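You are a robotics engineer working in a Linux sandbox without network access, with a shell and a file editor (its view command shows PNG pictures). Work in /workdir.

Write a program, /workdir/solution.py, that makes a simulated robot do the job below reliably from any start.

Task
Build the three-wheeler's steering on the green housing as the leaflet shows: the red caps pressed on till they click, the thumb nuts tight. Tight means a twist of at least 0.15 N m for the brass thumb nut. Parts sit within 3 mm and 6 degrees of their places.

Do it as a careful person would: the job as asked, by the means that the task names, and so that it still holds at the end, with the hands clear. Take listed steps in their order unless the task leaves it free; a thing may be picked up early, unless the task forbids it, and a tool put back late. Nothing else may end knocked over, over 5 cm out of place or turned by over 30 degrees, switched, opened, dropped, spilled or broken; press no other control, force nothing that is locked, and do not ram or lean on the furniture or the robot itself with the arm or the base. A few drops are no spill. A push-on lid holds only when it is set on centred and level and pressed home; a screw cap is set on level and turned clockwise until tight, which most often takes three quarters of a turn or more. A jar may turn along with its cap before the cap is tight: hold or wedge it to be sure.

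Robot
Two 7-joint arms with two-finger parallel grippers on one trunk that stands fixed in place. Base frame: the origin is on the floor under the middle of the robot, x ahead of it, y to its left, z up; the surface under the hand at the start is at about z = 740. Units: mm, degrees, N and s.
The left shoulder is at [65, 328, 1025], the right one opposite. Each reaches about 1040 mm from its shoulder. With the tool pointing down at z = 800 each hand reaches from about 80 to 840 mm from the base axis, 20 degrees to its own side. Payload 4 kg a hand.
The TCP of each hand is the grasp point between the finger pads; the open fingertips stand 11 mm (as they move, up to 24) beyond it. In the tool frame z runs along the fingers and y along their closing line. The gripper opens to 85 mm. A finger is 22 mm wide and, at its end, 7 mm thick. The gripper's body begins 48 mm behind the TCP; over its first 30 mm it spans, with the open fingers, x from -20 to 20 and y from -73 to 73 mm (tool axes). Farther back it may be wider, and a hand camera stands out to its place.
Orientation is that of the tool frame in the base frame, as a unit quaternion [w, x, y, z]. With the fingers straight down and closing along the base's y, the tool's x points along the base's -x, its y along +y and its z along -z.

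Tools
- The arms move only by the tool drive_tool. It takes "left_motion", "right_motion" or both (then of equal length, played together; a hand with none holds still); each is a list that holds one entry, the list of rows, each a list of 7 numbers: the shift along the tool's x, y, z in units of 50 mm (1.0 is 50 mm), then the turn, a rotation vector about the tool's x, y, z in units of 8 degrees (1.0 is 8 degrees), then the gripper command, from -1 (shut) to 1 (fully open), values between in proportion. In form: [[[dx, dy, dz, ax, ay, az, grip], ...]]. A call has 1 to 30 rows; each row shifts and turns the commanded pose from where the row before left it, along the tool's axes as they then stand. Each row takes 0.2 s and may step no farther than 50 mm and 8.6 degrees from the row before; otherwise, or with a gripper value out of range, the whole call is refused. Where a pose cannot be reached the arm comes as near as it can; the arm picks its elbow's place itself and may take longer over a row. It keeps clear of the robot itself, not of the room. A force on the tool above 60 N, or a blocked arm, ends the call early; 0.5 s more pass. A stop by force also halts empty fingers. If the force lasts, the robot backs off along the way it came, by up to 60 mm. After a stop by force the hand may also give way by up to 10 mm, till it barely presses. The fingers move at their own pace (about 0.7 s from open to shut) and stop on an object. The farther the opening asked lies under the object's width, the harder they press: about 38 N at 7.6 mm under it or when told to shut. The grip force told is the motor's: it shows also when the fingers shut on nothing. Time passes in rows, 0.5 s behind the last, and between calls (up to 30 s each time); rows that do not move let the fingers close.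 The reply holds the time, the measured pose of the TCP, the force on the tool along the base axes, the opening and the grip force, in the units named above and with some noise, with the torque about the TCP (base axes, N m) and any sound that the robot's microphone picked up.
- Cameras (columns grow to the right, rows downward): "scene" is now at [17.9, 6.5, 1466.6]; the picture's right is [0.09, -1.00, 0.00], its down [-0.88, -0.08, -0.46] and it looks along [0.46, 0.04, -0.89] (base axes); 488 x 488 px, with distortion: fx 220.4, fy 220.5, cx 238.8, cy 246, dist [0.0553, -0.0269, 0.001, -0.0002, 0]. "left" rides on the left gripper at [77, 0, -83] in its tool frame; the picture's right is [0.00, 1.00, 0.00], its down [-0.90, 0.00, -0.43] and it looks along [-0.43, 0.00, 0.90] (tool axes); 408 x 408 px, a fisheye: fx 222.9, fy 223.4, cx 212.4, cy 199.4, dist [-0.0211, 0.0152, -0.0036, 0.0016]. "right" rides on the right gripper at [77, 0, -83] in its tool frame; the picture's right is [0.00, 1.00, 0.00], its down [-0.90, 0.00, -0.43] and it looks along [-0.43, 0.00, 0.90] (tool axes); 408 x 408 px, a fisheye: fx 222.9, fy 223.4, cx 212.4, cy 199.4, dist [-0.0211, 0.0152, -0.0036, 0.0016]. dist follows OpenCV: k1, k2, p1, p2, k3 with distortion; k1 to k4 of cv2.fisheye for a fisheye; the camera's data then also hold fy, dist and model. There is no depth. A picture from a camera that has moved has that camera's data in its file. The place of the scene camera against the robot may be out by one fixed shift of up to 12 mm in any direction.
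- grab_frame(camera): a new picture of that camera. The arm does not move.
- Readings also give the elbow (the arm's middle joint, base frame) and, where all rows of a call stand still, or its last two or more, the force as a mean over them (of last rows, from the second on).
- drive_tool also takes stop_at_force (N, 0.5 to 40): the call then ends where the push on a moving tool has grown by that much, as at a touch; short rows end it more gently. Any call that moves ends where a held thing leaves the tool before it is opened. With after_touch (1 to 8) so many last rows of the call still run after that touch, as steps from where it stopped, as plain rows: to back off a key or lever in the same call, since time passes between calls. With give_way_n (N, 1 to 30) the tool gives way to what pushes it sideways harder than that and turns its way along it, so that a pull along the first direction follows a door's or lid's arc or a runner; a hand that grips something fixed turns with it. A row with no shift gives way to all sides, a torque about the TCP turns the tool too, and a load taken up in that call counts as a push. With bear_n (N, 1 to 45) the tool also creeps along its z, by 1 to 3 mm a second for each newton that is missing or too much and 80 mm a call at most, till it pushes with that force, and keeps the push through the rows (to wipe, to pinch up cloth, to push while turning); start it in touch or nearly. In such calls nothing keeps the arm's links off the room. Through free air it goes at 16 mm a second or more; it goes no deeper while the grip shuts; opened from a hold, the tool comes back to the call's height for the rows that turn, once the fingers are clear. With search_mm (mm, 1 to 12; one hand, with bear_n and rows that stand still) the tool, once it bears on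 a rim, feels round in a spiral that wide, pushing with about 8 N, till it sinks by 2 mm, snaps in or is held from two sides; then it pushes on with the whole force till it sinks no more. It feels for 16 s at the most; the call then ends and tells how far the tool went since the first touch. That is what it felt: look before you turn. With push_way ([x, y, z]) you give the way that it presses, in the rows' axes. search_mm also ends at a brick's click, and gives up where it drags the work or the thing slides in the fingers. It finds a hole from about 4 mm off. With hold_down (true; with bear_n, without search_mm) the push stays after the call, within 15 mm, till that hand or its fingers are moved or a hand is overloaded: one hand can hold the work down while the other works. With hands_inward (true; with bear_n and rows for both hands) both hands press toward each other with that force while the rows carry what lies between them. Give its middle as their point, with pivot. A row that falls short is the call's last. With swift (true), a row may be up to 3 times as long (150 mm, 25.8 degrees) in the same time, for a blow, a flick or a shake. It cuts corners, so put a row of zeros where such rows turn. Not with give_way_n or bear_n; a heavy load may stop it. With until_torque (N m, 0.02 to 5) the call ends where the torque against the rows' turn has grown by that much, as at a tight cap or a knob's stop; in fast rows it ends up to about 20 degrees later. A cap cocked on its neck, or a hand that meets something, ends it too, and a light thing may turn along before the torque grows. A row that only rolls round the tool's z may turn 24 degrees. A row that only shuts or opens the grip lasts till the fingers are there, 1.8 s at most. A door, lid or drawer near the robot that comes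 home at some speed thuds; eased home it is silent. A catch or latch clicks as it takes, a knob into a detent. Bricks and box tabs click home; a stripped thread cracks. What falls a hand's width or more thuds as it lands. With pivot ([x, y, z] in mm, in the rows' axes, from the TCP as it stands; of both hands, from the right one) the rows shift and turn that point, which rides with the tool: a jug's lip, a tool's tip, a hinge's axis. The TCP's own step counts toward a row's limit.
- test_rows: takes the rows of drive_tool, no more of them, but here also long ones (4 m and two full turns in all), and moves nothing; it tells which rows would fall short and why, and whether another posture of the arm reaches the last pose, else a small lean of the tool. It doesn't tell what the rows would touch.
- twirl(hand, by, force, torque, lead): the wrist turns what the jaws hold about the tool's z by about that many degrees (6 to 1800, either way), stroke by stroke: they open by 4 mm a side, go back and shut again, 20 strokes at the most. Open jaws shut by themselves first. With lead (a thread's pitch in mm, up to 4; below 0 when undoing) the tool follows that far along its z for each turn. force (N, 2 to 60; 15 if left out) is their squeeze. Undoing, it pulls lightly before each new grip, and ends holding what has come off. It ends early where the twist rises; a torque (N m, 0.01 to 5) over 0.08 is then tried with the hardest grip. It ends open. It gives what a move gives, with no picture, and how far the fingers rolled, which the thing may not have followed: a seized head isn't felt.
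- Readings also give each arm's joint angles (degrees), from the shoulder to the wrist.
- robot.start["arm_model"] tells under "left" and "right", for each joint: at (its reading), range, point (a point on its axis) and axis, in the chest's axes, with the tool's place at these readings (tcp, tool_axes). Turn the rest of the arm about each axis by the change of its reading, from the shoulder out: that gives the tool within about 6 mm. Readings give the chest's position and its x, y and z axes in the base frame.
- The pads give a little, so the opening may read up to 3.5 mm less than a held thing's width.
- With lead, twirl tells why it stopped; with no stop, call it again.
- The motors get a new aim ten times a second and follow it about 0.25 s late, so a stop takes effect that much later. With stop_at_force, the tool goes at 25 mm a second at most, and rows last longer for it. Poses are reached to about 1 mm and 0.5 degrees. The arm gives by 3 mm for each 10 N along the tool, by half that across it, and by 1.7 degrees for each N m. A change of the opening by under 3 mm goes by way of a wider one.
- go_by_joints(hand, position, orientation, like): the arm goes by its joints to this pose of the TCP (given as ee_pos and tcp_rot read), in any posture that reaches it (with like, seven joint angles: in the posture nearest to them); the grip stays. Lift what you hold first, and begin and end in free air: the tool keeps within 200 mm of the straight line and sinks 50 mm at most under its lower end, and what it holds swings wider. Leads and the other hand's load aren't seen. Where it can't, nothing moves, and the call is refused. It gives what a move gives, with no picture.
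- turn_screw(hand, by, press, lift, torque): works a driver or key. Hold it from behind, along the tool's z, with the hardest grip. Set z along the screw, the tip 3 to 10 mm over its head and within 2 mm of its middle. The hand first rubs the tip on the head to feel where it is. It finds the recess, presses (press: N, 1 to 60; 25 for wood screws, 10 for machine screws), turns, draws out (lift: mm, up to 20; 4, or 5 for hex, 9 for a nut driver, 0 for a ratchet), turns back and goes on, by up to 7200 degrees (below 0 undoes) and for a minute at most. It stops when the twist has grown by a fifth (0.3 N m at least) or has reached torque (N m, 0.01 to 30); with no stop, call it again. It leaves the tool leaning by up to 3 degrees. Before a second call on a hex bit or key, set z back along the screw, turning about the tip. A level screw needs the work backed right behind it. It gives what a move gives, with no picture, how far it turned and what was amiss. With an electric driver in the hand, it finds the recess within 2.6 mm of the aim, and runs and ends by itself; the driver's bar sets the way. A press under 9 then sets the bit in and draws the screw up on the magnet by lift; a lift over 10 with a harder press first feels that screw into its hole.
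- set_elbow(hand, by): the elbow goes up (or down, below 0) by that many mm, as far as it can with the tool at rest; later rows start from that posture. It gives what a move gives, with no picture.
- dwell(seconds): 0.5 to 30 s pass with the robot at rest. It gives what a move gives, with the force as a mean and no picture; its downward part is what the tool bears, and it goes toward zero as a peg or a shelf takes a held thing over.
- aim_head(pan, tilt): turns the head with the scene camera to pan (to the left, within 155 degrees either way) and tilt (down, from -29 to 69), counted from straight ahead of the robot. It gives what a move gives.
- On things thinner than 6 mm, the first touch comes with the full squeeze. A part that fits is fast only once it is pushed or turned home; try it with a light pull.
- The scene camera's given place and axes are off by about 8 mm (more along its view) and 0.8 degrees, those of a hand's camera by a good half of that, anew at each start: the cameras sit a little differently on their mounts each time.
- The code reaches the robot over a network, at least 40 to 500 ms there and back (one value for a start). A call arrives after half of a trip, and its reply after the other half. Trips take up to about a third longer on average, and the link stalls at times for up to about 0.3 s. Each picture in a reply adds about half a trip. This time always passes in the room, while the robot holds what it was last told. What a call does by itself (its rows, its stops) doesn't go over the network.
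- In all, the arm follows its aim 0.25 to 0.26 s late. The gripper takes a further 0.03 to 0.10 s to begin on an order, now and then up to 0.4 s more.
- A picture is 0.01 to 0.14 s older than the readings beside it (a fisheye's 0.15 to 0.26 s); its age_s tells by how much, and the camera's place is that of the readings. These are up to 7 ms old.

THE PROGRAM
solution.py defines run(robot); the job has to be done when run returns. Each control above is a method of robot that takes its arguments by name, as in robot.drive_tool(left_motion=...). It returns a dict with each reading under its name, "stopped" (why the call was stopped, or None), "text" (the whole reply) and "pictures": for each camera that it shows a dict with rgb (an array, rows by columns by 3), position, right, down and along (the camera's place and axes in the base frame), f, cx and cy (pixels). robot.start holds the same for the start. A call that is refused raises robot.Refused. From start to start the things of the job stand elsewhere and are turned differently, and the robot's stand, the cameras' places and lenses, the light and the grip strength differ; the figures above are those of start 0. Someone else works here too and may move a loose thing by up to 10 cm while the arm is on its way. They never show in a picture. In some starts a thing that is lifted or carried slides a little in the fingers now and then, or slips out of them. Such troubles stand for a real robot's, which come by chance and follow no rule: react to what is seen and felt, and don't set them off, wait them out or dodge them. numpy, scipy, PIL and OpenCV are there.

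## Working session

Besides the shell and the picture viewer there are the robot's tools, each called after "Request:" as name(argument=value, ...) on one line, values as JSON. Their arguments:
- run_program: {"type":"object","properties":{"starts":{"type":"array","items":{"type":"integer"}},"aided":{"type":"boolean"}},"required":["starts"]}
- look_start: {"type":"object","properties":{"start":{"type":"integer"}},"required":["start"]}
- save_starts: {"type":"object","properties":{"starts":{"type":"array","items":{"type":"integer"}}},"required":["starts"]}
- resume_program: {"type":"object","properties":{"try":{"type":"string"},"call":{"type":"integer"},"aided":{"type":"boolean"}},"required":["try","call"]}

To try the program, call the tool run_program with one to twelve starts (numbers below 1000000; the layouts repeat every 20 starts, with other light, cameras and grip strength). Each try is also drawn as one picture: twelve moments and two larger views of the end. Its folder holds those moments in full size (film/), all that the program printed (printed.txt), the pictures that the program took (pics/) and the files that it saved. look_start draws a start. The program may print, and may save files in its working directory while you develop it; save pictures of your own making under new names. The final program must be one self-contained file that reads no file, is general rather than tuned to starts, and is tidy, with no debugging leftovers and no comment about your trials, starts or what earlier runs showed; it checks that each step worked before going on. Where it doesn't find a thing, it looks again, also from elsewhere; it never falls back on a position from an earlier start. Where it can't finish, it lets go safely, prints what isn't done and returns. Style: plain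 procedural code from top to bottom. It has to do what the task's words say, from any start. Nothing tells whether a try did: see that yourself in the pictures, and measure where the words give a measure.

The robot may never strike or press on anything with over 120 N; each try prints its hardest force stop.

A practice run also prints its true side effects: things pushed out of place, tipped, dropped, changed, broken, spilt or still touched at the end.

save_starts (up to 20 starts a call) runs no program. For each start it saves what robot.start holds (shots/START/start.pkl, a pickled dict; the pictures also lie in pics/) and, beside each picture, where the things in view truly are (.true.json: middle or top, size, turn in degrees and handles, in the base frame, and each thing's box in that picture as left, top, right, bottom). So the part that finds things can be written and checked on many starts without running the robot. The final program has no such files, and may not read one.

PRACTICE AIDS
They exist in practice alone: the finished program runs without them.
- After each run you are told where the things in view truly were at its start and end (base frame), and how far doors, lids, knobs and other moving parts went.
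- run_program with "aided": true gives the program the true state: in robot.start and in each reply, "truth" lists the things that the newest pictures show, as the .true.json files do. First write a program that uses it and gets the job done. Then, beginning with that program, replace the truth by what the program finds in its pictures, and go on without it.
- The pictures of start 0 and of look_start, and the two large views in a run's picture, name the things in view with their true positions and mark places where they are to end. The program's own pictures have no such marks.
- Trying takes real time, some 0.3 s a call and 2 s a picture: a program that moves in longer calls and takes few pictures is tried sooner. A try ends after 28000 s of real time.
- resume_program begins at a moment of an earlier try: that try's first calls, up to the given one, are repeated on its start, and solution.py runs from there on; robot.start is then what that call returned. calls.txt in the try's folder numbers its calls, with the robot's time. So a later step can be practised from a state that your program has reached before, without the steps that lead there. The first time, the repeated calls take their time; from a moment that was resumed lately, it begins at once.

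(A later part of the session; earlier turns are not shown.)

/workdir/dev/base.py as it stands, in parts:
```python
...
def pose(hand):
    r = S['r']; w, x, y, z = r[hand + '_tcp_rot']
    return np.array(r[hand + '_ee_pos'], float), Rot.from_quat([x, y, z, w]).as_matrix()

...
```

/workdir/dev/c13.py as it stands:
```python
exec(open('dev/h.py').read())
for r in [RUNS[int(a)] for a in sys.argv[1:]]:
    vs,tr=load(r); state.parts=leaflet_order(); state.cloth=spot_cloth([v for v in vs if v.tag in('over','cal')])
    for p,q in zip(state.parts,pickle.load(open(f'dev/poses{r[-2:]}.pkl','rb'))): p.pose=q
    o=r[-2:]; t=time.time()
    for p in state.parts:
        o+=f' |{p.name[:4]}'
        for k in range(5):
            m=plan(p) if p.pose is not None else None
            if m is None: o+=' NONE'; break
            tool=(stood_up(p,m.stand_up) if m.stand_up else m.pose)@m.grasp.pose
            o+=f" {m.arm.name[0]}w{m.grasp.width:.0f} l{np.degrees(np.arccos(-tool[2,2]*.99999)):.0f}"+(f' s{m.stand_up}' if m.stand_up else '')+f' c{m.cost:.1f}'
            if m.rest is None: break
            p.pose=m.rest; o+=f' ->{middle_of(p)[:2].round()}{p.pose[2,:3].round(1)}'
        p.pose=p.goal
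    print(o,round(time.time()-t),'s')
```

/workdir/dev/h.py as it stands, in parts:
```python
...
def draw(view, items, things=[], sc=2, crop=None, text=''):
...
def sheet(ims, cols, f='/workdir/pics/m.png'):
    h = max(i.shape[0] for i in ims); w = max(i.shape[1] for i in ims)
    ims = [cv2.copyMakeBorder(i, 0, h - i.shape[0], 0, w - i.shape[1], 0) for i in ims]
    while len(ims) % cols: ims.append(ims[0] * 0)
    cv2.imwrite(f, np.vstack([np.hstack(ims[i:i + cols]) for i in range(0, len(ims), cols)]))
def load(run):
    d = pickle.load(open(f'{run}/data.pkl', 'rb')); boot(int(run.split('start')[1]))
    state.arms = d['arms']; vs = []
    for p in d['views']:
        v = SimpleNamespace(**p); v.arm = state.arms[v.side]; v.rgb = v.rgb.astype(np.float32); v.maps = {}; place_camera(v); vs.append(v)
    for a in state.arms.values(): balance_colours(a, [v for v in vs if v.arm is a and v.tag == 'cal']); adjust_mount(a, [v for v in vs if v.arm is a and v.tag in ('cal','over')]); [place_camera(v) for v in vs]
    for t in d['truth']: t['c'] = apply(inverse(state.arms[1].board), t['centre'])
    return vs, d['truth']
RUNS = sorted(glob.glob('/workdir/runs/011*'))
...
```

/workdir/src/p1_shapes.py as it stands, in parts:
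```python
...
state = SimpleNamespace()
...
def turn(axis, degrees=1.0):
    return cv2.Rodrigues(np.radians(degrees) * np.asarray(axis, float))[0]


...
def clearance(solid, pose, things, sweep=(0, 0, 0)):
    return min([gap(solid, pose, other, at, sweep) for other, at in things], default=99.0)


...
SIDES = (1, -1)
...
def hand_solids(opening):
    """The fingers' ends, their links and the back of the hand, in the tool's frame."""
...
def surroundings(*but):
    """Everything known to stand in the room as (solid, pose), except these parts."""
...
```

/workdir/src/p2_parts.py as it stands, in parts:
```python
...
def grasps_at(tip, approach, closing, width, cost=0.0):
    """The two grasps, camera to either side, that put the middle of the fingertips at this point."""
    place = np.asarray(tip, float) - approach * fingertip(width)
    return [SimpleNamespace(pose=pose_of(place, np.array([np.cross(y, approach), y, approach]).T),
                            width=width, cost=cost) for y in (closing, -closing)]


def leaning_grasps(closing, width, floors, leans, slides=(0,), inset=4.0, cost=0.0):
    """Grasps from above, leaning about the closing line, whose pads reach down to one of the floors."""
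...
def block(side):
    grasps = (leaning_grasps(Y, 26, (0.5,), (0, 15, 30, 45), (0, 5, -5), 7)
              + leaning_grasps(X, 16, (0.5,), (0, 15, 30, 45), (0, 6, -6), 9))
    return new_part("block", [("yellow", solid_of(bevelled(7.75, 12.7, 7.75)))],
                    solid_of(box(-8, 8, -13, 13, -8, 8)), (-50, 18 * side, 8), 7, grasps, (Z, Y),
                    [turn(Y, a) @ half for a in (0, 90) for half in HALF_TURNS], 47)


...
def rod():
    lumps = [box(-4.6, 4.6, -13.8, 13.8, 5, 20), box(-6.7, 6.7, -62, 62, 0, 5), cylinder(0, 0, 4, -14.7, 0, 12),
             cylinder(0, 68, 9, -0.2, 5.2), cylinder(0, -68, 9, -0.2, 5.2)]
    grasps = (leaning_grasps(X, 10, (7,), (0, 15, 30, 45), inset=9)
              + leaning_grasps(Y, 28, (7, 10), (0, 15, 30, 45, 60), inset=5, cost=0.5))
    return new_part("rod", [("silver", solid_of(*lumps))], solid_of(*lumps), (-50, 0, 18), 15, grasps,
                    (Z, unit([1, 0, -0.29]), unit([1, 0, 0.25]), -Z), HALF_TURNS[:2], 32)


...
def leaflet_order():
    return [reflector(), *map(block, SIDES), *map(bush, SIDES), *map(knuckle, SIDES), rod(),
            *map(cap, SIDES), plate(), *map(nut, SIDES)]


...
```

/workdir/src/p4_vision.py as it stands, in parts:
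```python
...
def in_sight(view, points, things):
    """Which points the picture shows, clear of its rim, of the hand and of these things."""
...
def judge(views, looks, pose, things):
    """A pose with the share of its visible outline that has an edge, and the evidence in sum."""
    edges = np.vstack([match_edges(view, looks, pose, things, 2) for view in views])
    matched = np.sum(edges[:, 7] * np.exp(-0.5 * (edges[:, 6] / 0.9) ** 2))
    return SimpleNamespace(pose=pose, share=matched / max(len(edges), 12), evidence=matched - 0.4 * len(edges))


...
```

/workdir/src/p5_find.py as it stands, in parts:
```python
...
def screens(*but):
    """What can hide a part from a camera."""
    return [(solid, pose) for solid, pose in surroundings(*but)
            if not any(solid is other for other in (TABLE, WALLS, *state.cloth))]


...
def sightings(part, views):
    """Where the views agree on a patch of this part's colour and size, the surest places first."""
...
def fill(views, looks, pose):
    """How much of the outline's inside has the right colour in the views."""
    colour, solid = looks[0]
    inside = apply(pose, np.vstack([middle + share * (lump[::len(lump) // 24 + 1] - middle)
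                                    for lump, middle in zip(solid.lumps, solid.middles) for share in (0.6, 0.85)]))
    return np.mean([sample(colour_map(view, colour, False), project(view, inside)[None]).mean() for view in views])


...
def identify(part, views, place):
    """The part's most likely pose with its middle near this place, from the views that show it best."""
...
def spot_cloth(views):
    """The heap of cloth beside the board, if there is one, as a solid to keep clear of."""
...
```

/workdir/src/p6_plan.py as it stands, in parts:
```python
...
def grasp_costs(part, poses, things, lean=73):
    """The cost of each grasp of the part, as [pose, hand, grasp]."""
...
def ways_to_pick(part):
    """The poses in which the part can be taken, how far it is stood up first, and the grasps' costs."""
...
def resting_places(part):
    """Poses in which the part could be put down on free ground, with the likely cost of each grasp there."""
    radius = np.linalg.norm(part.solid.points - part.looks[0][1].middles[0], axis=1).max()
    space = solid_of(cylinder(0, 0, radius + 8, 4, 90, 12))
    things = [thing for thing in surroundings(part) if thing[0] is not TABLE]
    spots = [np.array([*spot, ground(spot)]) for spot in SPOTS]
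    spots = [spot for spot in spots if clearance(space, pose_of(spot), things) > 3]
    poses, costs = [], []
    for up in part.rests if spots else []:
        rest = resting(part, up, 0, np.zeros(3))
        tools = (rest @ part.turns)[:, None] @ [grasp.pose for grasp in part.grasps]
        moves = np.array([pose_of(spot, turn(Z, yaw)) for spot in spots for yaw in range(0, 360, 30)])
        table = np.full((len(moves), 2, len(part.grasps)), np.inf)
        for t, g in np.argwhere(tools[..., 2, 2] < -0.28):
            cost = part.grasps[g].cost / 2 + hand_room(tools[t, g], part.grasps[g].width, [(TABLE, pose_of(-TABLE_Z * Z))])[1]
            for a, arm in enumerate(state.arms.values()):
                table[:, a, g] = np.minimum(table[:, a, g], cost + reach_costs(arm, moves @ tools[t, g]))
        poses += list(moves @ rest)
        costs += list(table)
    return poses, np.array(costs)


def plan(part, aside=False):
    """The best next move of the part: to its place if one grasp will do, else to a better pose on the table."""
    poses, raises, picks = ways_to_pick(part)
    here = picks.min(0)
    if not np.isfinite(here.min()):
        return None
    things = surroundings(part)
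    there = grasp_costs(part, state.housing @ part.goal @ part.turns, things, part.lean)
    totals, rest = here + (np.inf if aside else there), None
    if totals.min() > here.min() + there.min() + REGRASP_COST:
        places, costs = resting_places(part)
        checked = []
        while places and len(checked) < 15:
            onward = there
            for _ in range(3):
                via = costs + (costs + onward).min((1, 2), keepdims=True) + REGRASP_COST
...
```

```bash
cd /workdir && export OMP_NUM_THREADS=1 OPENBLAS_NUM_THREADS=1 && sed -i 's/there = grasp_costs(part, state.housing @ part.goal @ part.turns, things, part.lean)$/there = grasp_costs(part, state.housing @ part.goal @ part.turns, things, part.lean).min(0)/' src/p6_plan.py && (timeout 500 python3 dev/c13.py 0 1 2 3 4 > /tmp/a.txt 2>&1 & timeout 500 python3 dev/c13.py 5 6 7 8 9 > /tmp/b.txt 2>&1; wait; cat /tmp/a.txt /tmp/b.txt)
```

```text
20 |refl lw7 l0 c0.8 |bloc lw26 l30 c7.1 |bloc NONE |bush lw20 l0 c0.4 |bush lw20 l0 c0.4 |knuc lw24 l35 c14.1 ->[-215. -300.][-0.6  0.6 -0.6] rw24 l45 c8.0 ->[-215. -200.][-0.6  0.6  0.6] lw24 l45 c1.1 |knuc rw24 l49 c7.6 ->[-215. -400.][-0.6 -0.6  0.6] lw24 l45 c1.1 |rod lw28 l15 c1.7 |cap lw15 l0 c0.0 |cap lw15 l0 c0.0 |plat lw32 l45 c4.7 |nut lw24 l0 c0.0 |nut lw24 l0 c1.1 9 s
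22 |refl lw40 l0 c0.0 |bloc lw26 l0 c0.8 |bloc NONE |bush lw20 l0 c0.4 |bush rw20 l0 c0.4 |knuc lw24 l8 s48 c9.7 ->[-215. -400.][-0.6  0.6  0.6] lw24 l45 c1.1 |knuc rw24 l13 s24 c1.4 |rod NONE |cap lw15 l0 c0.0 |cap rw15 l0 c0.0 |plat rw32 l30 c3.2 |nut lw24 l0 c0.0 |nut rw24 l0 c0.0 8 s
25 |refl lw7 l0 c1.4 |bloc lw26 l0 c0.2 |bloc NONE |bush lw20 l0 c0.4 |bush lw20 l0 c0.4 |knuc NONE |knuc NONE |rod lw10 l0 c0.1 |cap lw15 l0 c0.0 |cap rw15 l0 c0.0 |plat rw32 l0 c0.7 |nut lw24 l0 c0.0 |nut rw24 l0 c0.0 7 s
29 |refl rw40 l0 c0.0 |bloc rw16 l0 c4.3 ->[-175.    0.][0. 0. 1.] lw26 l0 c0.2 |bloc NONE |bush lw20 l0 c0.4 |bush rw20 l0 c0.4 |knuc lw24 l24 s12 c14.4 ->[-215. -300.][-0.6  0.6 -0.6] rw24 l55 c7.8 ->[-215. -400.][-0.6  0.6  0.6] rw24 l45 c1.1 |knuc rw24 l12 s24 c1.4 |rod lw10 l0 c0.1 |cap lw15 l0 c0.0 |cap rw15 l0 c0.0 |plat rw32 l0 c0.0 |nut lw24 l0 c0.0 |nut rw24 l0 c0.0 10 s
31 |refl NONE |bloc lw16 l0 c4.0 ->[-175. -300.][0. 0. 1.] lw26 l0 c0.2 |bloc NONE |bush lw20 l0 c0.4 |bush lw20 l0 c0.4 |knuc lw24 l28 s12 c1.4 |knuc NONE |rod lw28 l0 c0.5 |cap lw15 l0 c0.0 |cap rw15 l0 c0.0 |plat rw32 l15 c0.7 |nut lw24 l0 c0.0 |nut rw24 l0 c0.0 7 s
32 |refl rw40 l0 c0.0 |bloc lw26 l0 c0.2 |bloc NONE |bush lw20 l0 c0.4 |bush rw20 l0 c0.4 |knuc rw24 l38 c0.8 |knuc rw24 l38 s12 c16.0 ->[-215. -400.][ 0.  -0.6 -0.8] rw24 l55 c9.4 ->[-215. -400.][-0.8 -0.6  0. ] lw24 l57 c2.6 |rod lw10 l0 c0.1 |cap lw15 l0 c0.0 |cap rw15 l0 c0.0 |plat rw32 l0 c0.0 |nut lw24 l0 c0.0 |nut rw24 l0 c0.0 8 s
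33 |refl lw40 l4 c0.0 |bloc lw16 l0 c4.0 ->[-175. -300.][0. 0. 1.] lw26 l0 c0.2 |bloc NONE |bush lw20 l0 c0.4 |bush lw20 l0 c0.4 |knuc lw24 l4 c0.0 |knuc rw24 l36 c8.5 ->[-215.    0.][-0.8 -0.6  0. ] lw24 l57 c2.6 |rod lw10 l0 c0.1 |cap lw15 l0 c0.0 |cap rw15 l0 c0.0 |plat rw32 l45 c4.7 |nut lw24 l0 c0.0 |nut rw24 l0 c0.0 9 s
34 |refl rw7 l15 c1.0 |bloc lw26 l0 c1.0 |bloc NONE |bush lw20 l0 c0.4 |bush rw20 l0 c0.4 |knuc lw24 l24 c0.5 |knuc rw24 l19 c0.3 |rod lw10 l0 c0.3 |cap lw15 l0 c0.0 |cap rw15 l0 c0.0 |plat rw32 l0 c0.0 |nut lw24 l0 c0.0 |nut rw24 l0 c0.0 7 s
36 |refl rw40 l45 c11.7 ->[-175.  200.][0. 0. 1.] rw40 l0 c0.0 |bloc rw26 l0 c0.2 |bloc NONE |bush lw20 l0 c0.4 |bush lw20 l0 c0.4 |knuc lw24 l37 c0.8 |knuc lw24 l35 c0.6 |rod lw28 l15 c0.6 |cap lw15 l0 c0.0 |cap rw15 l0 c0.0 |plat rw32 l15 c0.7 |nut lw24 l0 c0.0 |nut NONE 8 s
39 |refl lw40 l0 c0.0 |bloc lw26 l0 c0.2 |bloc NONE |bush lw20 l0 c0.4 |bush lw20 l0 c0.4 |knuc lw24 l23 s12 c14.4 ->[-215. -400.][-0.6  0.6 -0.6] rw24 l55 c7.8 ->[-215. -400.][-0.6  0.6  0.6] rw24 l45 c1.1 |knuc rw24 l37 s12 c6.9 ->[-215. -400.][ 0.  -0.6  0.8] rw24 l35 c0.6 |rod lw10 l0 c0.1 |cap lw15 l0 c0.0 |cap rw15 l0 c0.0 |plat rw32 l0 c0.6 |nut lw24 l0 c0.0 |nut rw24 l0 c0.0 9 s
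```

```bash
cd /workdir && cat dev/t5.py; cat dev/c7.py dev/c8.py dev/c9.py dev/c12.py
```

```text
CMD = {}
def tip(o): return 24.3 - 57.15 + np.sqrt(57.15 ** 2 - (o / 2 - 6) ** 2)
def extra(r):
    return ' | '.join(l for l in r['text'].split('\n') if not l.startswith(('left_', 'right_', 'chest', 'head', 'time', 'left joints', 'right joints')))
def say(tag, hand):
    r = S['r']; print(f"{tag} t{r['time']} p{r[hand+'_ee_pos']} F{r.get(hand+'_mean force', r[hand+'_ft_force'])} o{r[hand+'_opening']} f{r[hand+'_finger_force']}", extra(r)[:330])
def J(hand, p, R):
    assert jgo(hand, p, R); CMD[hand] = (np.array(p, float), R)
def M(hand, p, R=None, step=45, **kw):
    p0, R0 = CMD[hand]; p = np.array(p, float); R = R0 if R is None else R
    r = drive(hand, rows_to(p0, R0, p, R, S['grip'][hand], step), **kw)
    if r['stopped']:
        d = unit(p - p0); p = p0 + d * (d @ (pose(hand)[0] - p0))
    CMD[hand] = (p, R); return r
def fine(hand, p):
    M(hand, p, step=10)
    for i in range(4):
        e = p - pose(hand)[0]
        if np.linalg.norm(e[:2]) < .35 and abs(e[2]) < .7: break
        M(hand, CMD[hand][0] + .7 * e)
    print('fine', i, np.round(pose(hand)[0] - p, 1), np.round(CMD[hand][0] - p, 1))
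def G(hand, o, n=1):
    S['grip'][hand] = o / 42.5 - 1
    drive(hand, [[0, 0, 0, 0, 0, 0, S['grip'][hand]]] * n)
def still(hand, n, **kw):
    drive(hand, [[0, 0, 0, 0, 0, 0, S['grip'][hand]]] * n, **kw); CMD[hand] = (pose(hand)[0], CMD[hand][1])
def do(name, hand, p, R, g, Rg, w, q, Q, entry, off=(0, 0, 0), squeeze=8, press=0, lift=900):
    print('=====', name)
    p = np.array(p, float); a = p + R @ g; A = R @ Rg
    if name == 'knuckle':
        c = p + R @ [0, 48, 12]; ax = R[:, 1]; up = unit([0, 0, 1] - ax * ax[2]); bot = c - 38 * up; ah = unit(ax * [1, 1, 0])
        def at(gam):
            T = Rot.from_rotvec(np.cross(up, ax) * np.radians(gam)).as_matrix()
            return bot + ah * 12 * np.radians(gam) + T @ (p - bot), T @ R
        end = 45; path = []
        p1, R1 = at(end); A = R1 @ Rg; d = 22
        for gam in np.linspace(0, end, 12):
            pp, RR = at(gam); m = np.radians(end - gam); far, near = 12 + 3, (12 + d * np.sin(m)) / np.cos(m) + 3
            path.append((pp + RR @ [0, 48, 50] + R1[:, 1] * (near - far) / 2 + A[:, 2] * (d - tip(far + near)), far + near))
        J(hand, [*path[0][0][:2], lift], A); G(hand, path[0][1] + 6); M(hand, path[0][0] - A[:, 2] * 45); fine(hand, path[0][0]); snap(hand, name + '_open')
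        rows = [[*(A.T @ (b[0] - a[0]) / 50), 0, 0, 0, b[1] / 42.5 - 1] for a, b in zip(path, path[1:])]
        drive(hand, [[float(x) for x in r] for r in rows]); S['grip'][hand] = rows[-1][-1]; CMD[hand] = (CMD[hand][0] + path[-1][0] - path[0][0], A); say('stood', hand); snap(hand, name + '_stood')
        p, R = p1, R1; a = path[-1][0]
    else:
        J(hand, [a[0], a[1], lift], A); G(hand, w + 12)
        M(hand, a - A[:, 2] * 45); fine(hand, a); snap(hand, name + '_open')
    G(hand, max(0, w - squeeze), 2); say('shut', hand)
    a1 = pose(hand)[0]; a1 = a1 + A[:, 1] * (A[:, 1] @ (a - a1)); g = R.T @ (a1 - p)
    M(hand, CMD[hand][0] + [0, 0, 25], step=8); M(hand, [a[0], a[1], lift]); say('lifted', hand); snap(hand, name + '_held')
    b = np.array(q) + Q @ g + off; B = Q @ Rg
    J(hand, [b[0], b[1], lift], B)
    M(hand, b + [0, 0, entry + 15]); fine(hand, b + [0, 0, entry + 2]); snap(hand, name + '_over')
    r = M(hand, CMD[hand][0] - [0, 0, entry + 4], step=1.5, stop_at_force=4); say('down', hand); print('  off', np.round(pose(hand)[0] - b, 1))
    if pose(hand)[0][2] - b[2] > 1.5 and not name.startswith('nut'):
        still(hand, 3, bear_n=press or 10, search_mm=3); say('search', hand); print('  off', np.round(pose(hand)[0] - b, 1))
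    if name.startswith('nut'):
        still(hand, 3, bear_n=6); say('bear', hand); print('  off', np.round(pose(hand)[0] - b, 1))
        for i in range(5):
            S['r'] = S['robot'].twirl(hand=hand, by=1080, force=20, torque=0.25, lead=1.0); say('twirl', hand); print('  off', np.round(pose(hand)[0] - b, 1))
            if S['r']['stopped']: break
        CMD[hand] = pose(hand)
    snap(hand, name + '_in')
    G(hand, w + 7); M(hand, CMD[hand][0] + [0, 0, 50], step=15); 
    r = S['robot'].grab_frame(camera=hand)
    t = min([t for t in r['truth'] if name[:3] in t['name']], key=lambda t: np.linalg.norm(np.array(t['centre']) - q))
    print('TRUTH', t['centre'], t['yaw'], t['tilt'], t['foot_top_z']); snap(hand, name + '_done')
    M(hand, [*CMD[hand][0][:2], 920])
def run(robot):
    init(robot)
    H = np.array([586, 86.1, 792]); I = np.eye(3); v = lambda *a: np.array(a, float)
    park = {'left': ([400, 400, 1000], rz(-90) @ DOWN), 'right': ([400, -350, 1000], rz(90) @ DOWN)}
    print('arm_model' in robot.start)
    K = Rot.from_rotvec([0.4093, 0.5718, 1.8181]).as_matrix()
    do('knuckle', 'left', [648, 428.4, 757.9], K, v(0, 48, 12 + 40), rz(180) @ DOWN, 24, H + [0, 68, 4], I, 38, lift=915)
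    do('rod', 'left', H + [140, 105, 769 - 792], rz(-90), v(0, 0, 24.3 + 7), DOWN, 9, H + [-50, 0, 18], rz(-90), 15, lift=880)
    do('cap', 'left', H + [-70, 255, -32], rz(-90), v(0, 0, 24.3 + 2), DOWN, 15, H + [-50, 68, 23.5], rz(-90), 10, press=25)
    J('left', *park['left'])
    do('cap', 'right', H + [-70, -255, -32], rz(90), v(0, 0, 24.3 + 2), DOWN, 15, H + [-50, -68, 23.5], rz(90), 10, press=15)
    do('plate', 'right', H + [140, -105, -30], rz(90), v(-8, 0, 27), ry(-20) @ DOWN, 32, H + [0, 0, 28.5], rz(90), 19, lift=890)
    do('nut', 'right', H + [-70, -315, -32], rz(90), v(0, 0, 24 + 4), DOWN, 25, H + [0, -32, 36.5], rz(90), 11)
    J('right', *park['right'])
    do('nut', 'left', H + [-70, 315, -32], rz(-90), v(0, 0, 24 + 4), DOWN, 25, H + [0, 32, 36.5], rz(-90), 11)
    J('left', *park['left'])
exec(open('dev/h.py').read())
ims=[]
for f in sorted(glob.glob('runs/00[79]_start6/*_held.pkl')+glob.glob('runs/009_start6/*[pt]_over.pkl')+glob.glob('runs/009_start6/*[pt]_open.pkl')):
    im=pickle.load(open(f,'rb'))['pic']['rgb'][...,::-1]
    big=any(k in f for k in('knu','rod','plate'))
    if big: continue
    im=cv2.resize(np.ascontiguousarray(im[205:285,172:252]),(320,320),interpolation=cv2.INTER_CUBIC); cv2.putText(im,f.split('/')[-1],(3,12),0,.4,(255,255,255),1); ims.append(im)
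sheet(ims,5)
exec(open('dev/h.py').read())
ims=[]
def crop(v,c,hw=28,sc=4,t=''):
    p=project(v,c); im=cv2.resize(cv2.getRectSubPix(v.rgb[...,::-1].astype(np.uint8),(2*hw,2*hw),(float(round(p[0]))+.5,float(round(p[1]))+.5)),None,fx=sc,fy=sc,interpolation=cv2.INTER_CUBIC); cv2.putText(im,t,(3,12),0,.4,(255,255,255),1); return im
for r in RUNS:
    vs,tr=load(r); t=[t for t in tr if 'refl' in t['name']][0]
    for v in vs:
        if 'refl' in v.tag: ims.append(crop(v,t['c'],t=f"{r[-2:]} {unit(v.eye-t['c'])@(turn(Z,t['yaw'])@Y):.2f}"))
sheet(ims,7); print(t)
exec(open('dev/h.py').read())
for r in RUNS:
    vs,tr=load(r); o=r[-2:]
    for a in state.arms.values():
        o+=f' | {a.board[:3,3]} {turn_vector(a.board[:3,:3])[2]:.2f}'
        adjust_mount(a,[v for v in vs if v.arm is a]); o+=f' {turn_vector(a.board[:3,:3])[2]:.2f}'
    print(o)
print([round(judge([v],HOUSING_LOOKS,np.eye(4),[(FITTINGS, np.eye(4)), (BOARD, np.eye(4))]).share,2) for v in vs if v.tag in('cal','over')])
exec(open('dev/h.py').read())
ims=[]
for i in (3,5,6,8):
    vs,tr=load(RUNS[i]); state.parts=leaflet_order(); vs=[v for v in vs if v.tag in('over','cal')]
    for p,q in zip(state.parts,pickle.load(open(f'dev/poses{RUNS[i][-2:]}.pkl','rb'))): p.pose=q if p.name!='nut' else None
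    p=state.parts[-1]
    for pl in sightings(p,vs)[:4]:
        f=identify(p,vs,pl); print(RUNS[i][-2:],pl,f.share,f.pose[2,:3])
        w=sorted([v for v in vs if in_sight(v,pl[None]+5*Z,screens(p))[0]],key=lambda v:np.linalg.norm(v.eye-pl))[:4]
        ims+=[draw(v,[(p.looks,f.pose)],screens(p),sc=5,crop=36,text=f'{RUNS[i][-2:]} {f.share:.2f}') for v in (w*4)[:4]]
sheet(ims,8)
```

```bash
cd /workdir && grep -n "do('" dev/t4.py; cat runs/007_start6/printed.txt | cut -c1-260 | head -90
```

```text
58:    do('reflector', 'right', [604.8, -22.7, 766], rz(41.6), v(0, 0, 22.7 + 1), rz(90) @ DOWN, 40, H + [-77.6, 0, 14], rz(90), 12, lift=885)
60:    do('block', 'left', [677.8, 152.8, 760], rz(-27), v(0, 0, 24.3 + 1), rz(-90) @ DOWN, 26, H + [-50, 18, 8], rz(90), 7, off=(1.5, 0, 0), lift=880)
62:    do('block', 'right', [675.6, 3.3, 760], rz(5.8), v(0, 0, 24.3 + 1), rz(90) @ DOWN, 26, H + [-50, -18, 8], rz(-90), 7, lift=870) if False else None
63:    do('bush', 'right', H + [-70, -195, -31], rz(45), v(0, 0, 24.1 + .7), DOWN, 20.5, H + [0, -68, 0], rz(90), 42, off=(1.5, 1, 0))
65:    do('knuckle', 'right', [618, -191.7, 758.1], K, v(0, -48, 12 + 40), rz(180) @ DOWN, 24, H + [0, -68, 4], I, 38, lift=915)
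67:    do('bush', 'left', H + [-70, 195, -31], rz(-45), v(0, 0, 24.1 + .7), DOWN, 20.5, H + [0, 68, 0], rz(-90), 42)
69:    do('knuckle', 'left', [648, 428.4, 757.9], K, v(0, 48, 12 + 40), DOWN, 24, H + [0, 68, 4], I, 38, lift=915)
70:    do('rod', 'left', H + [140, 105, 769 - 791], rz(-90), v(0, 0, 24.3 + 7), DOWN, 9, H + [-50, 0, 18], rz(-90), 15, lift=880)
71:    do('cap', 'left', H + [-70, 255, -31], rz(-90), v(0, 0, 24.3 + 2), DOWN, 15, H + [-50, 68, 23.5], rz(-90), 10, press=25)
73:    do('cap', 'right', H + [-70, -255, -31], rz(90), v(0, 0, 24.3 + 2), DOWN, 15, H + [-50, -68, 23.5], rz(90), 10, press=15)
74:    do('plate', 'right', H + [140, -105, -29], rz(90), v(-8, 0, 27), ry(-20) @ DOWN, 32, H + [0, 0, 28.5], rz(90), 19, lift=890)
75:    do('nut', 'right', H + [-70, -315, -31], rz(90), v(0, 0, 24 + 4), DOWN, 25, H + [0, -32, 36.5], rz(90), 11)
77:    do('nut', 'left', H + [-70, 315, -31], rz(-90), v(0, 0, 24 + 4), DOWN, 25, H + [0, 32, 36.5], rz(-90), 11)
jgo left [ 400  400 1000] err [-0.5  0.2  0.4] [ 0.16  0.   -0.32] [ 4.  1.  5. -1. -0. -0.  1.] 13.0 None
jgo right [ 400 -350 1000] err [ 0.4 -0.2  0.1] [0.   0.   0.16] [ 4.  1.  5. -1.  0. -0.  1.] 25.8 None
===== reflector
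jgo right [605. -23. 885.] err [-0.1  0.3  0.1] [-0.26 -0.01 -0.12] [ 0.  0.  1. -1. -0.  0.  0.] 29.5 None
fine 0 [-0.2  0.2 -0.4] [0. 0. 0.]
shut t35.1 p[604.7, -22.7, 790.1] F[-0.1, -0.07, -0.2] o39.9 f19.1 
lifted t37.9 p[606.0, -23.0, 885.6] F[0.2, -0.1, 0.5] o39.9 f20.0 
jgo right [508.  86. 885.] err [0.1 0.5 0.3] [ 0.11 -0.11 -0.11] [-0.  0.  0. -0.  0. -0. -0.] 40.7 None
fine 1 [-0.2 -0.2  0.5] [0.2 0.2 0. ]
down t47.4 p[508.2, 86.9, 830.0] F[0.7, -0.7, 0.8] o39.9 f19.7 stopped in row 11 (right hand): the force on the tool changed by as much as was asked; the commanded pose now lies on the row's line, as far along as the tool got
  off [-0.1  0.8  0.6]
TRUTH [508.0, 87.0, 806.0] -90.0 0 [792.0, 820.0]
jgo right [ 400 -350 1000] err [0.1 0.4 0.3] [0. 0. 0.] [ 4.  1.  5. -1.  0. -0.  1.] 56.0 None
===== block
jgo left [678. 153. 880.] err [ 0.8 -0.2 -0.1] [0.26 0.02 0.03] [ 0.  1.  1. -1. -0.  0.  0.] 59.4 None
fine 2 [-0.2 -0.1  0. ] [-1.1 -0.3 -0.5]
shut t67.9 p[677.2, 152.7, 785.3] F[0.19, 0.0, 0.33] o26.3 f19.5 
lifted t70.7 p[678.5, 151.0, 880.9] F[0.1, 0.0, 0.1] o26.3 f19.6 
jgo left [538. 104. 880.] err [-0.4  0.6  0.1] [-0.11 -0.11  0.11] [-1.  1. -1. -0.  1. -0. -1.] 83.3 None
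fine 3 [-0.9 -0.9  0.5] [ 0.5 -0.1  0.3]
down t90.8 p[538.7, 103.5, 832.3] F[-0.8, 0.1, 0.0] o26.3 f20.1 stopped in row 4 (left hand): the force on the tool changed by as much as was asked; the commanded pose now lies on the row's line, as far along as the tool got
  off [ 0.8 -0.6  7.7]
search t95.4 p[536.0, 101.8, 826.9] F[-0.77, 0.43, 7.09] o26.3 f19.5 the left tool went since the first touch: [-3.0, -1.5, -5.2] | stopped in row 3 (left hand): it sank and bears again, or is held from two sides; the commanded pose is now the measured one
  off [-1.9 -2.3  2.3]
TRUTH [536.0, 101.0, 801.0] 90.0 5 [792.0, 810.0]
jgo left [ 400  400 1000] err [-0.1  0.1  0. ] [-0.16 -0.16  0.16] [ 4.  1.  5. -1. -1. -0.  1.] 112.4 None
===== bush
jgo right [ 516. -109.  900.] err [0.3 0.  0.5] [-0.04  0.11  0.18] [ 0. -0.  1.  0. -0.  0.  1.] 116.6 None
fine 1 [0.1 0.1 0.5] [0.  0.1 0.8]
shut t123.1 p[516.0, -108.9, 785.4] F[-0.04, -0.15, 0.11] o20.5 f19.7 
lifted t125.6 p[515.0, -108.4, 898.9] F[-0.5, 0.1, -1.1] o20.5 f19.6 
jgo right [588.  19. 900.] err [ 0.4 -0.4  0.5] [-0.08 -0.08  0.08] [ 0.  0.  1. -0. -0.  0.  1.] 128.3 None
fine 0 [0.3 0.  0.2] [0. 0. 0.]
down t132.0 p[587.3, 19.0, 860.1] F[-0.1, -1.0, 0.0] o20.5 f19.0 stopped in row 3 (right hand): the force on the tool changed by as much as was asked; the commanded pose now lies on the row's line, as far along as the tool got
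  off [-0.2 -0.1 43.7]
search t137.1 p[586.7, 18.5, 817.7] F[-1.17, -0.64, 3.68] o20.5 f20.0 the right tool went since the first touch: [-1.0, -0.6, -42.7] | stopped in row 3 (right hand): it sank and bears again, or is held from two sides; the commanded pose is now the measured one
  off [-0.8 -0.6  1.3]
TRUTH [587.0, 19.0, 794.0] -46.0 0 [792.0, 796.0]
===== knuckle
jgo right [ 620. -182.  915.] err [-0.  -0.6  0.1] [-0.07 -0.13 -0.08] [-0. -1. -0.  1.  0. -0.  0.] 145.7 None
fine 1 [-0.3  0.1  0.3] [ 0.5 -0.4  0.1]
shut t152.0 p[619.3, -181.6, 828.9] F[0.62, 0.13, 0.37] o24.0 f22.2 
lifted t154.8 p[618.8, -181.2, 914.4] F[-0.1, 0.3, -1.5] o24.0 f21.8 
jgo right [586. -30. 915.] err [0.3 0.2 0.1] [-0.11 -0.11 -0.11] [ 1.  0.  2. -0. -1. -0.  1.] 162.2 None
fine 1 [-0.2  0.2 -0.3] [ 0.2 -0.2  0.4]
down t171.6 p[586.0, -29.8, 848.2] F[-1.7, -0.2, 1.0] o24.0 f22.1 
  off [-0.2  0.1  0.3]
TRUTH [583.0, -6.0, 807.0] -90.0 2 [756.0, 858.0]
jgo right [ 400 -350 1000] err [ 0.3 -0.3 -0.3] [ 0.16 -0.    0.  ] [ 3.  1.  4. -1.  0. -0.  1.] 179.8 None
===== bush
jgo left [516. 281. 900.] err [-0.5  0.  -0.1] [-0.04 -0.11  0.08] [ 2.  0.  3. -0. -2. -0.  2.] 183.8 None
fine 1 [ 0.   0.  -0.3] [-0.1  0.3 -0.4]
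shut t190.6 p[516.1, 281.1, 784.8] F[0.04, 0.1, -0.13] o20.9 f20.1 
lifted t193.6 p[516.0, 280.7, 900.5] F[-0.8, -0.2, 0.6] o20.9 f19.3 
jgo left [586. 154. 900.] err [-0.1 -0.1 -0.1] [-0.    0.16  0.32] [-1.  1. -1. -1.  1.  0. -1.] 196.4 None
fine 3 [ 0.9  0.7 -0.4] [ 0.6  0.3 -0.4]
down t203.8 p[586.8, 154.0, 858.6] F[-0.4, 0.0, -0.4] o20.9 f19.5 stopped in row 4 (left hand): the force on the tool changed by as much as was asked; the commanded pose now lies on the row's line, as far along as the tool got
  off [ 0.8 -0.  42.8]
search t208.6 p[585.1, 154.3, 816.7] F[-0.98, -0.11, 3.65] o20.9 f19.4 the left tool went since the first touch: [-1.0, 0.2, -41.6] | stopped in row 3 (left hand): it sank and bears again, or is held from two sides; the commanded pose is now the measured one
  off [-0.9  0.3  0.9]
TRUTH [585.0, 154.0, 794.0] -135.0 0 [792.0, 796.0]
===== knuckle
no ik left [639. 426. 915.]
Traceback (most recent call last):
  File "solution.py", line 211, in run
    do('knuckle', 'left', [648, 428.4, 757.9], K, v(0, 48, 12 + 40), DOWN, 24, H + [0, 68, 4], I, 38, lift=915)
    ~~^^^^^^^^^^^^^^^^^^^^^^^^^^^^^^^^^^^^^^^^^^^^^^^^^^^^^^^^^^^^^^^^^^^^^^^^^^^^^^^^^^^^^^^^^^^^^^^^^^^^^^^^^
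  File "solution.py", line 172, in do
    J(hand, [a[0], a[1], lift], A); G(hand, w + 12)
    ~^^^^^^^^^^^^^^^^^^^^^^^^^^^^^
  File "solution.py", line 150, in J
    assert jgo(hand, p, R); CMD[hand] = (np.array(p, float), R)
           ~~~^^^^^^^^^^^^
AssertionError
```

```bash
cd /workdir && export OMP_NUM_THREADS=1 OPENBLAS_NUM_THREADS=1 && cat > dev/c14.py <<'EOF'
exec(open('dev/h.py').read())
r=RUNS[1]
vs,tr=load(r); state.parts=leaflet_order(); state.cloth=spot_cloth([v for v in vs if v.tag in('over','cal')])
for p,q in zip(state.parts,pickle.load(open(f'dev/poses{r[-2:]}.pkl','rb'))): p.pose=q
for p in state.parts[:7]: p.pose=p.goal
p=state.parts[7]; print(p.pose, [t for t in tr if 'rod' in t['name']], state.arms[1].board[:3,3])
poses,raises,picks=ways_to_pick(p)
there = grasp_costs(p, state.housing @ p.goal @ p.turns, surroundings(p), 73).min(0)
for g,gr in enumerate(p.grasps):
    tools=np.array(poses)@gr.pose
    print(g,gr.width,np.degrees(np.arccos(-gr.pose[2,2]*.99999)).round(),picks[:,:,g].ravel(),there[:,g], [np.degrees(np.arccos(-t[2,2]*.99999)).round() for t in tools],[[round(clearance(s,t,surroundings(p)),1) for s in hand_solids(gr.width+5)] for t in tools if t[2,2]<-.28])
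vv=[v for v in vs if 'rod' in v.tag]
sheet([draw(v,[(p.looks,p.pose)],sc=2) for v in vv[:2]],2)
EOF
python3 dev/c14.py | sed 's/np.float64//g'
```

```text
[[  0.09   0.95   0.3  -15.03]
 [  0.26  -0.31   0.91 419.38]
 [  0.96  -0.    -0.28 -43.05]
 [  0.     0.     0.     1.  ]] [{'name': 'silver track rod', 'centre': [621.0, 457.0, 750.0], 'size': [155.0, 19.0, 35.0], 'yaw': -18.0, 'tilt': 106, 'foot_top_z': [736.0, 764.0], 'c': array([-14.17, 421.22, -41.81])}] [636.31  35.82 791.81]
0 10 45.0 [inf inf inf inf] [inf inf] [(101.0), (101.0)] []
1 10 45.0 [inf inf inf inf] [1.85 1.82] [(101.0), (101.0)] []
2 10 30.0 [inf inf inf inf] [1.02 1.02] [(104.0), (104.0)] []
3 10 30.0 [inf inf inf inf] [1.02 1.02] [(104.0), (104.0)] []
4 10 15.0 [inf inf inf inf] [0.44 0.44] [(106.0), (106.0)] []
5 10 15.0 [inf inf inf inf] [0.44 0.44] [(106.0), (106.0)] []
6 10 0.0 [inf inf inf inf] [0.07 0.07] [(106.0), (106.0)] []
7 10 0.0 [inf inf inf inf] [0.07 0.07] [(106.0), (106.0)] []
8 10 15.0 [inf inf inf inf] [0.44 0.44] [(106.0), (106.0)] []
9 10 15.0 [inf inf inf inf] [0.44 0.44] [(106.0), (106.0)] []
10 10 30.0 [inf inf inf inf] [1.02 1.02] [(104.0), (104.0)] []
11 10 30.0 [inf inf inf inf] [1.02 1.02] [(104.0), (104.0)] []
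12 10 45.0 [inf inf inf inf] [1.85 1.82] [(101.0), (101.0)] []
13 10 45.0 [inf inf inf inf] [inf inf] [(101.0), (101.0)] []
14 28 60.0 [inf inf inf inf] [ inf 4.82] [(166.0), (46.0)] [[(-8.6), (13.0), (-119.7)]]
15 28 60.0 [inf inf inf inf] [ inf 5.99] [(166.0), (46.0)] [[(-8.6), (13.0), (-119.7)]]
16 28 60.0 [inf inf inf inf] [ inf 4.95] [(166.0), (46.0)] [[(-9.4), (12.1), (-122.4)]]
17 28 60.0 [inf inf inf inf] [ inf 6.12] [(166.0), (46.0)] [[(-9.4), (12.1), (-122.4)]]
18 28 45.0 [inf inf inf inf] [2.52 2.  ] [(151.0), (61.0)] [[(-12.1), (-0.2), (-165.1)]]
19 28 45.0 [inf inf inf inf] [2.92 2.1 ] [(151.0), (61.0)] [[(-12.1), (-0.2), (-165.1)]]
20 28 45.0 [inf inf inf inf] [2.63 2.2 ] [(151.0), (61.0)] [[(-12.9), (-1.1), (-167.9)]]
21 28 45.0 [inf inf inf inf] [3.04 2.28] [(151.0), (61.0)] [[(-12.9), (-1.1), (-167.9)]]
22 28 30.0 [inf inf inf inf] [1.75 1.2 ] [(136.0), (76.0)] []
23 28 30.0 [inf inf inf inf] [1.75 1.2 ] [(136.0), (76.0)] []
24 28 30.0 [inf inf inf inf] [1.91 1.4 ] [(136.0), (76.0)] []
25 28 30.0 [inf inf inf inf] [1.91 1.4 ] [(136.0), (76.0)] []
26 28 15.0 [inf inf inf inf] [0.61 0.93] [(121.0), (91.0)] []
27 28 15.0 [inf inf inf inf] [0.61 0.61] [(121.0), (91.0)] []
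28 28 15.0 [inf inf inf inf] [0.81 1.13] [(121.0), (91.0)] []
29 28 15.0 [inf inf inf inf] [0.81 0.81] [(121.0), (91.0)] []
30 28 0.0 [inf inf inf inf] [0.25 0.25] [(106.0), (106.0)] []
31 28 0.0 [inf inf inf inf] [0.25 0.25] [(106.0), (106.0)] []
32 28 0.0 [inf inf inf inf] [0.45 0.45] [(106.0), (106.0)] []
33 28 0.0 [inf inf inf inf] [0.45 0.45] [(106.0), (106.0)] []
34 28 15.0 [inf inf inf inf] [0.61 0.61] [(91.0), (121.0)] []
35 28 15.0 [inf inf inf inf] [0.61 0.93] [(91.0), (121.0)] []
36 28 15.0 [inf inf inf inf] [0.81 0.81] [(91.0), (121.0)] []
37 28 15.0 [inf inf inf inf] [0.81 1.13] [(91.0), (121.0)] []
38 28 30.0 [inf inf inf inf] [1.75 1.2 ] [(76.0), (136.0)] []
39 28 30.0 [inf inf inf inf] [1.75 1.2 ] [(76.0), (136.0)] []
40 28 30.0 [inf inf inf inf] [1.91 1.4 ] [(76.0), (136.0)] []
41 28 30.0 [inf inf inf inf] [1.91 1.4 ] [(76.0), (136.0)] []
42 28 45.0 [inf inf inf inf] [2.92 2.1 ] [(61.0), (151.0)] [[(-12.1), (-0.2), (-165.1)]]
43 28 45.0 [inf inf inf inf] [2.52 2.  ] [(61.0), (151.0)] [[(-12.1), (-0.2), (-165.1)]]
44 28 45.0 [inf inf inf inf] [3.04 2.28] [(61.0), (151.0)] [[(-12.9), (-1.1), (-167.9)]]
45 28 45.0 [inf inf inf inf] [2.63 2.2 ] [(61.0), (151.0)] [[(-12.9), (-1.1), (-167.9)]]
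46 28 60.0 [inf inf inf inf] [ inf 5.99] [(46.0), (166.0)] [[(-8.6), (13.0), (-119.7)]]
47 28 60.0 [inf inf inf inf] [ inf 4.82] [(46.0), (166.0)] [[(-8.6), (13.0), (-119.7)]]
48 28 60.0 [inf inf inf inf] [ inf 6.12] [(46.0), (166.0)] [[(-9.4), (12.1), (-122.4)]]
49 28 60.0 [inf inf inf inf] [ inf 4.95] [(46.0), (166.0)] [[(-9.4), (12.1), (-122.4)]]
```

View /workdir/pics/m.png

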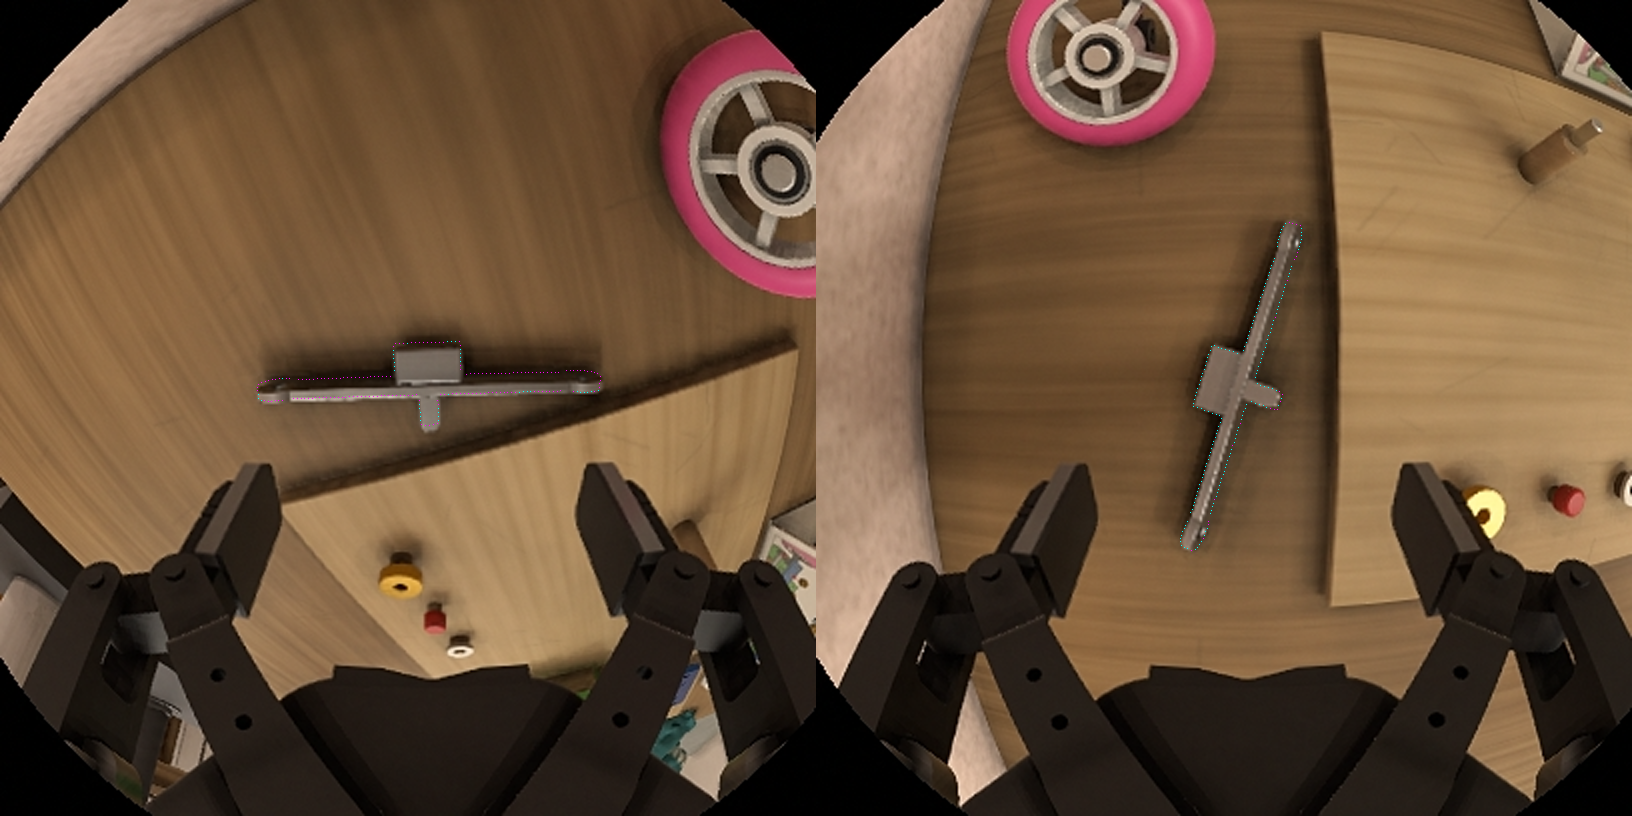

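```bash
cd /workdir && export OMP_NUM_THREADS=1 OPENBLAS_NUM_THREADS=1 && python3 - <<'EOF'
import re
f='src/p2_parts.py'; s=open(f).read()
s=s.replace("leaning_grasps(X, 16, (0.5,), (0, 15, 30, 45), (0, 6, -6), 9))","leaning_grasps(X, 16, (0.5,), (0, 15, 30, 45), (0, 5, -5, 10.5, -10.5), 9))")
s=s.replace("""              + leaning_grasps(Y, 28, (7, 10), (0, 15, 30, 45, 60), inset=5, cost=0.5))
""","""              + leaning_grasps(Y, 28, (7, 10), (0, 15, 30, 45), inset=5, cost=0.5))
    for lean, x, z, width in ((45, 4.6, 9.2, 28), (90, -0.8, 17.5, 28), (105, -2.8, 20.5, 28), (135, -1, -9.5, 8)):
        for s in SIDES:
            grasps += grasps_at([x * s, 0, z], turn(Y, lean * s) @ -Z, Y, width, 3)
""")
s=s.replace("HALF_TURNS[:2], 32)","HALF_TURNS[:2], 47)")
open(f,'w').write(s)
f='src/p6_plan.py'; s=open(f).read()
s=s.replace("""    for up in part.rests if spots else []:
""","""    for up in part.rests if spots else []:
        if part.name == "rod" and abs(up[2]) > 0.9:
            continue
""")
open(f,'w').write(s)
EOF
cat > dev/c15.py <<'EOF'
exec(open('dev/h.py').read())
ims=[]
for i in (2,4):
    vs,tr=load(RUNS[i]); state.parts=leaflet_order(); vs=[v for v in vs if v.tag in('over','cal')]
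    p=state.parts[5]; print([(t['name'],t['c'],t['tilt']) for t in tr if 'knu' in t['name']])
    for pl in sightings(p,vs)[:3]:
        f=identify(p,vs,pl); 
        w=sorted([v for v in vs if in_sight(v,pl[None]+5*Z,screens(p))[0]],key=lambda v:np.linalg.norm(v.eye-pl))[:4]
        print(RUNS[i][-2:],pl,f.share,f.evidence,f.pose[2,:3],[round(float(fill([v],p.looks,f.pose)),2) for v in w],judge(w,p.looks,f.pose,screens(p)).share)
        ims+=[draw(v,[(p.looks,f.pose)],screens(p),sc=2,crop=130,text=f'{RUNS[i][-2:]} {f.share:.2f}') for v in (w*4)[:4]]
sheet(ims,8)
EOF
python3 dev/c15.py & python3 dev/c13.py 1 8; wait
```

```text
[('pink wheel knuckle', array([115.17, 466.16, -21.82]), 36), ('pink wheel knuckle', array([ 294.57, -235.99,  -14.82]), 91)]
25 [107.38 462.81 -19.92] 0.29872959560345913 62.58486216505406 [-0.74 -0.59  0.33] [0.28, 0.43, 0.33, 0.33] 0.5290409529176371
25 [ 275.55 -247.56  -40.  ] 0.4889772717393146 66.18263620885251 [ 0.04 -1.    0.02] [0.25, 0.46] 0.7596882402655029
25 [ 74.68 460.66  -7.04] 0.2977732373847222 61.67860066302609 [-0.74 -0.59  0.33] [0.28, 0.43, 0.33, 0.33] 0.5271723725010847
[('pink wheel knuckle', array([177.51, 306.47, -10.44]), 35), ('pink wheel knuckle', array([-210.57,  -85.47,  -21.44]), 35)]
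31 [-213.23  -81.75  -21.96] 0.28641748020370117 170.08462117181853 [ 0.21  0.59 -0.78] [0.26, 0.26, 0.25, 0.23] 0.8206875612481747
31 [171.74 314.84   7.71] 0.7850564627828224 146.7065123202553 [-0.    0.59  0.8 ] [0.38, 0.74, 0.28] 0.8026482453890396
31 [-191.4  -102.34   -7.04] 0.2944062906706079 161.11754545438112 [0.03 0.58 0.82] [0.25, 0.22, 0.25, 0.24] 0.8171579453309747
22 |refl lw40 l0 c0.0 |bloc lw26 l0 c0.8 |bloc rw16 l15 c2.9 |bush lw20 l0 c0.4 |bush rw20 l0 c0.4 |knuc lw24 l8 s48 c9.7 ->[-215. -400.][-0.6  0.6  0.6] lw24 l45 c1.1 |knuc rw24 l13 s24 c1.4 |rod lw28 l16 c11.9 ->[-215. -300.][1.  0.  0.2] rw28 l31 c4.4 |cap lw15 l0 c0.0 |cap rw15 l0 c0.0 |plat rw32 l30 c3.2 |nut lw24 l0 c0.0 |nut rw24 l0 c0.0 8 s
36 |refl rw40 l45 c11.7 ->[-175.  200.][0. 0. 1.] rw40 l0 c0.0 |bloc rw26 l0 c0.2 |bloc lw16 l0 c3.8 |bush lw20 l0 c0.4 |bush lw20 l0 c0.4 |knuc lw24 l37 c0.8 |knuc lw24 l35 c0.6 |rod lw28 l15 c0.6 |cap lw15 l0 c0.0 |cap rw15 l0 c0.0 |plat rw32 l15 c0.7 |nut lw24 l0 c0.0 |nut NONE 8 s
```

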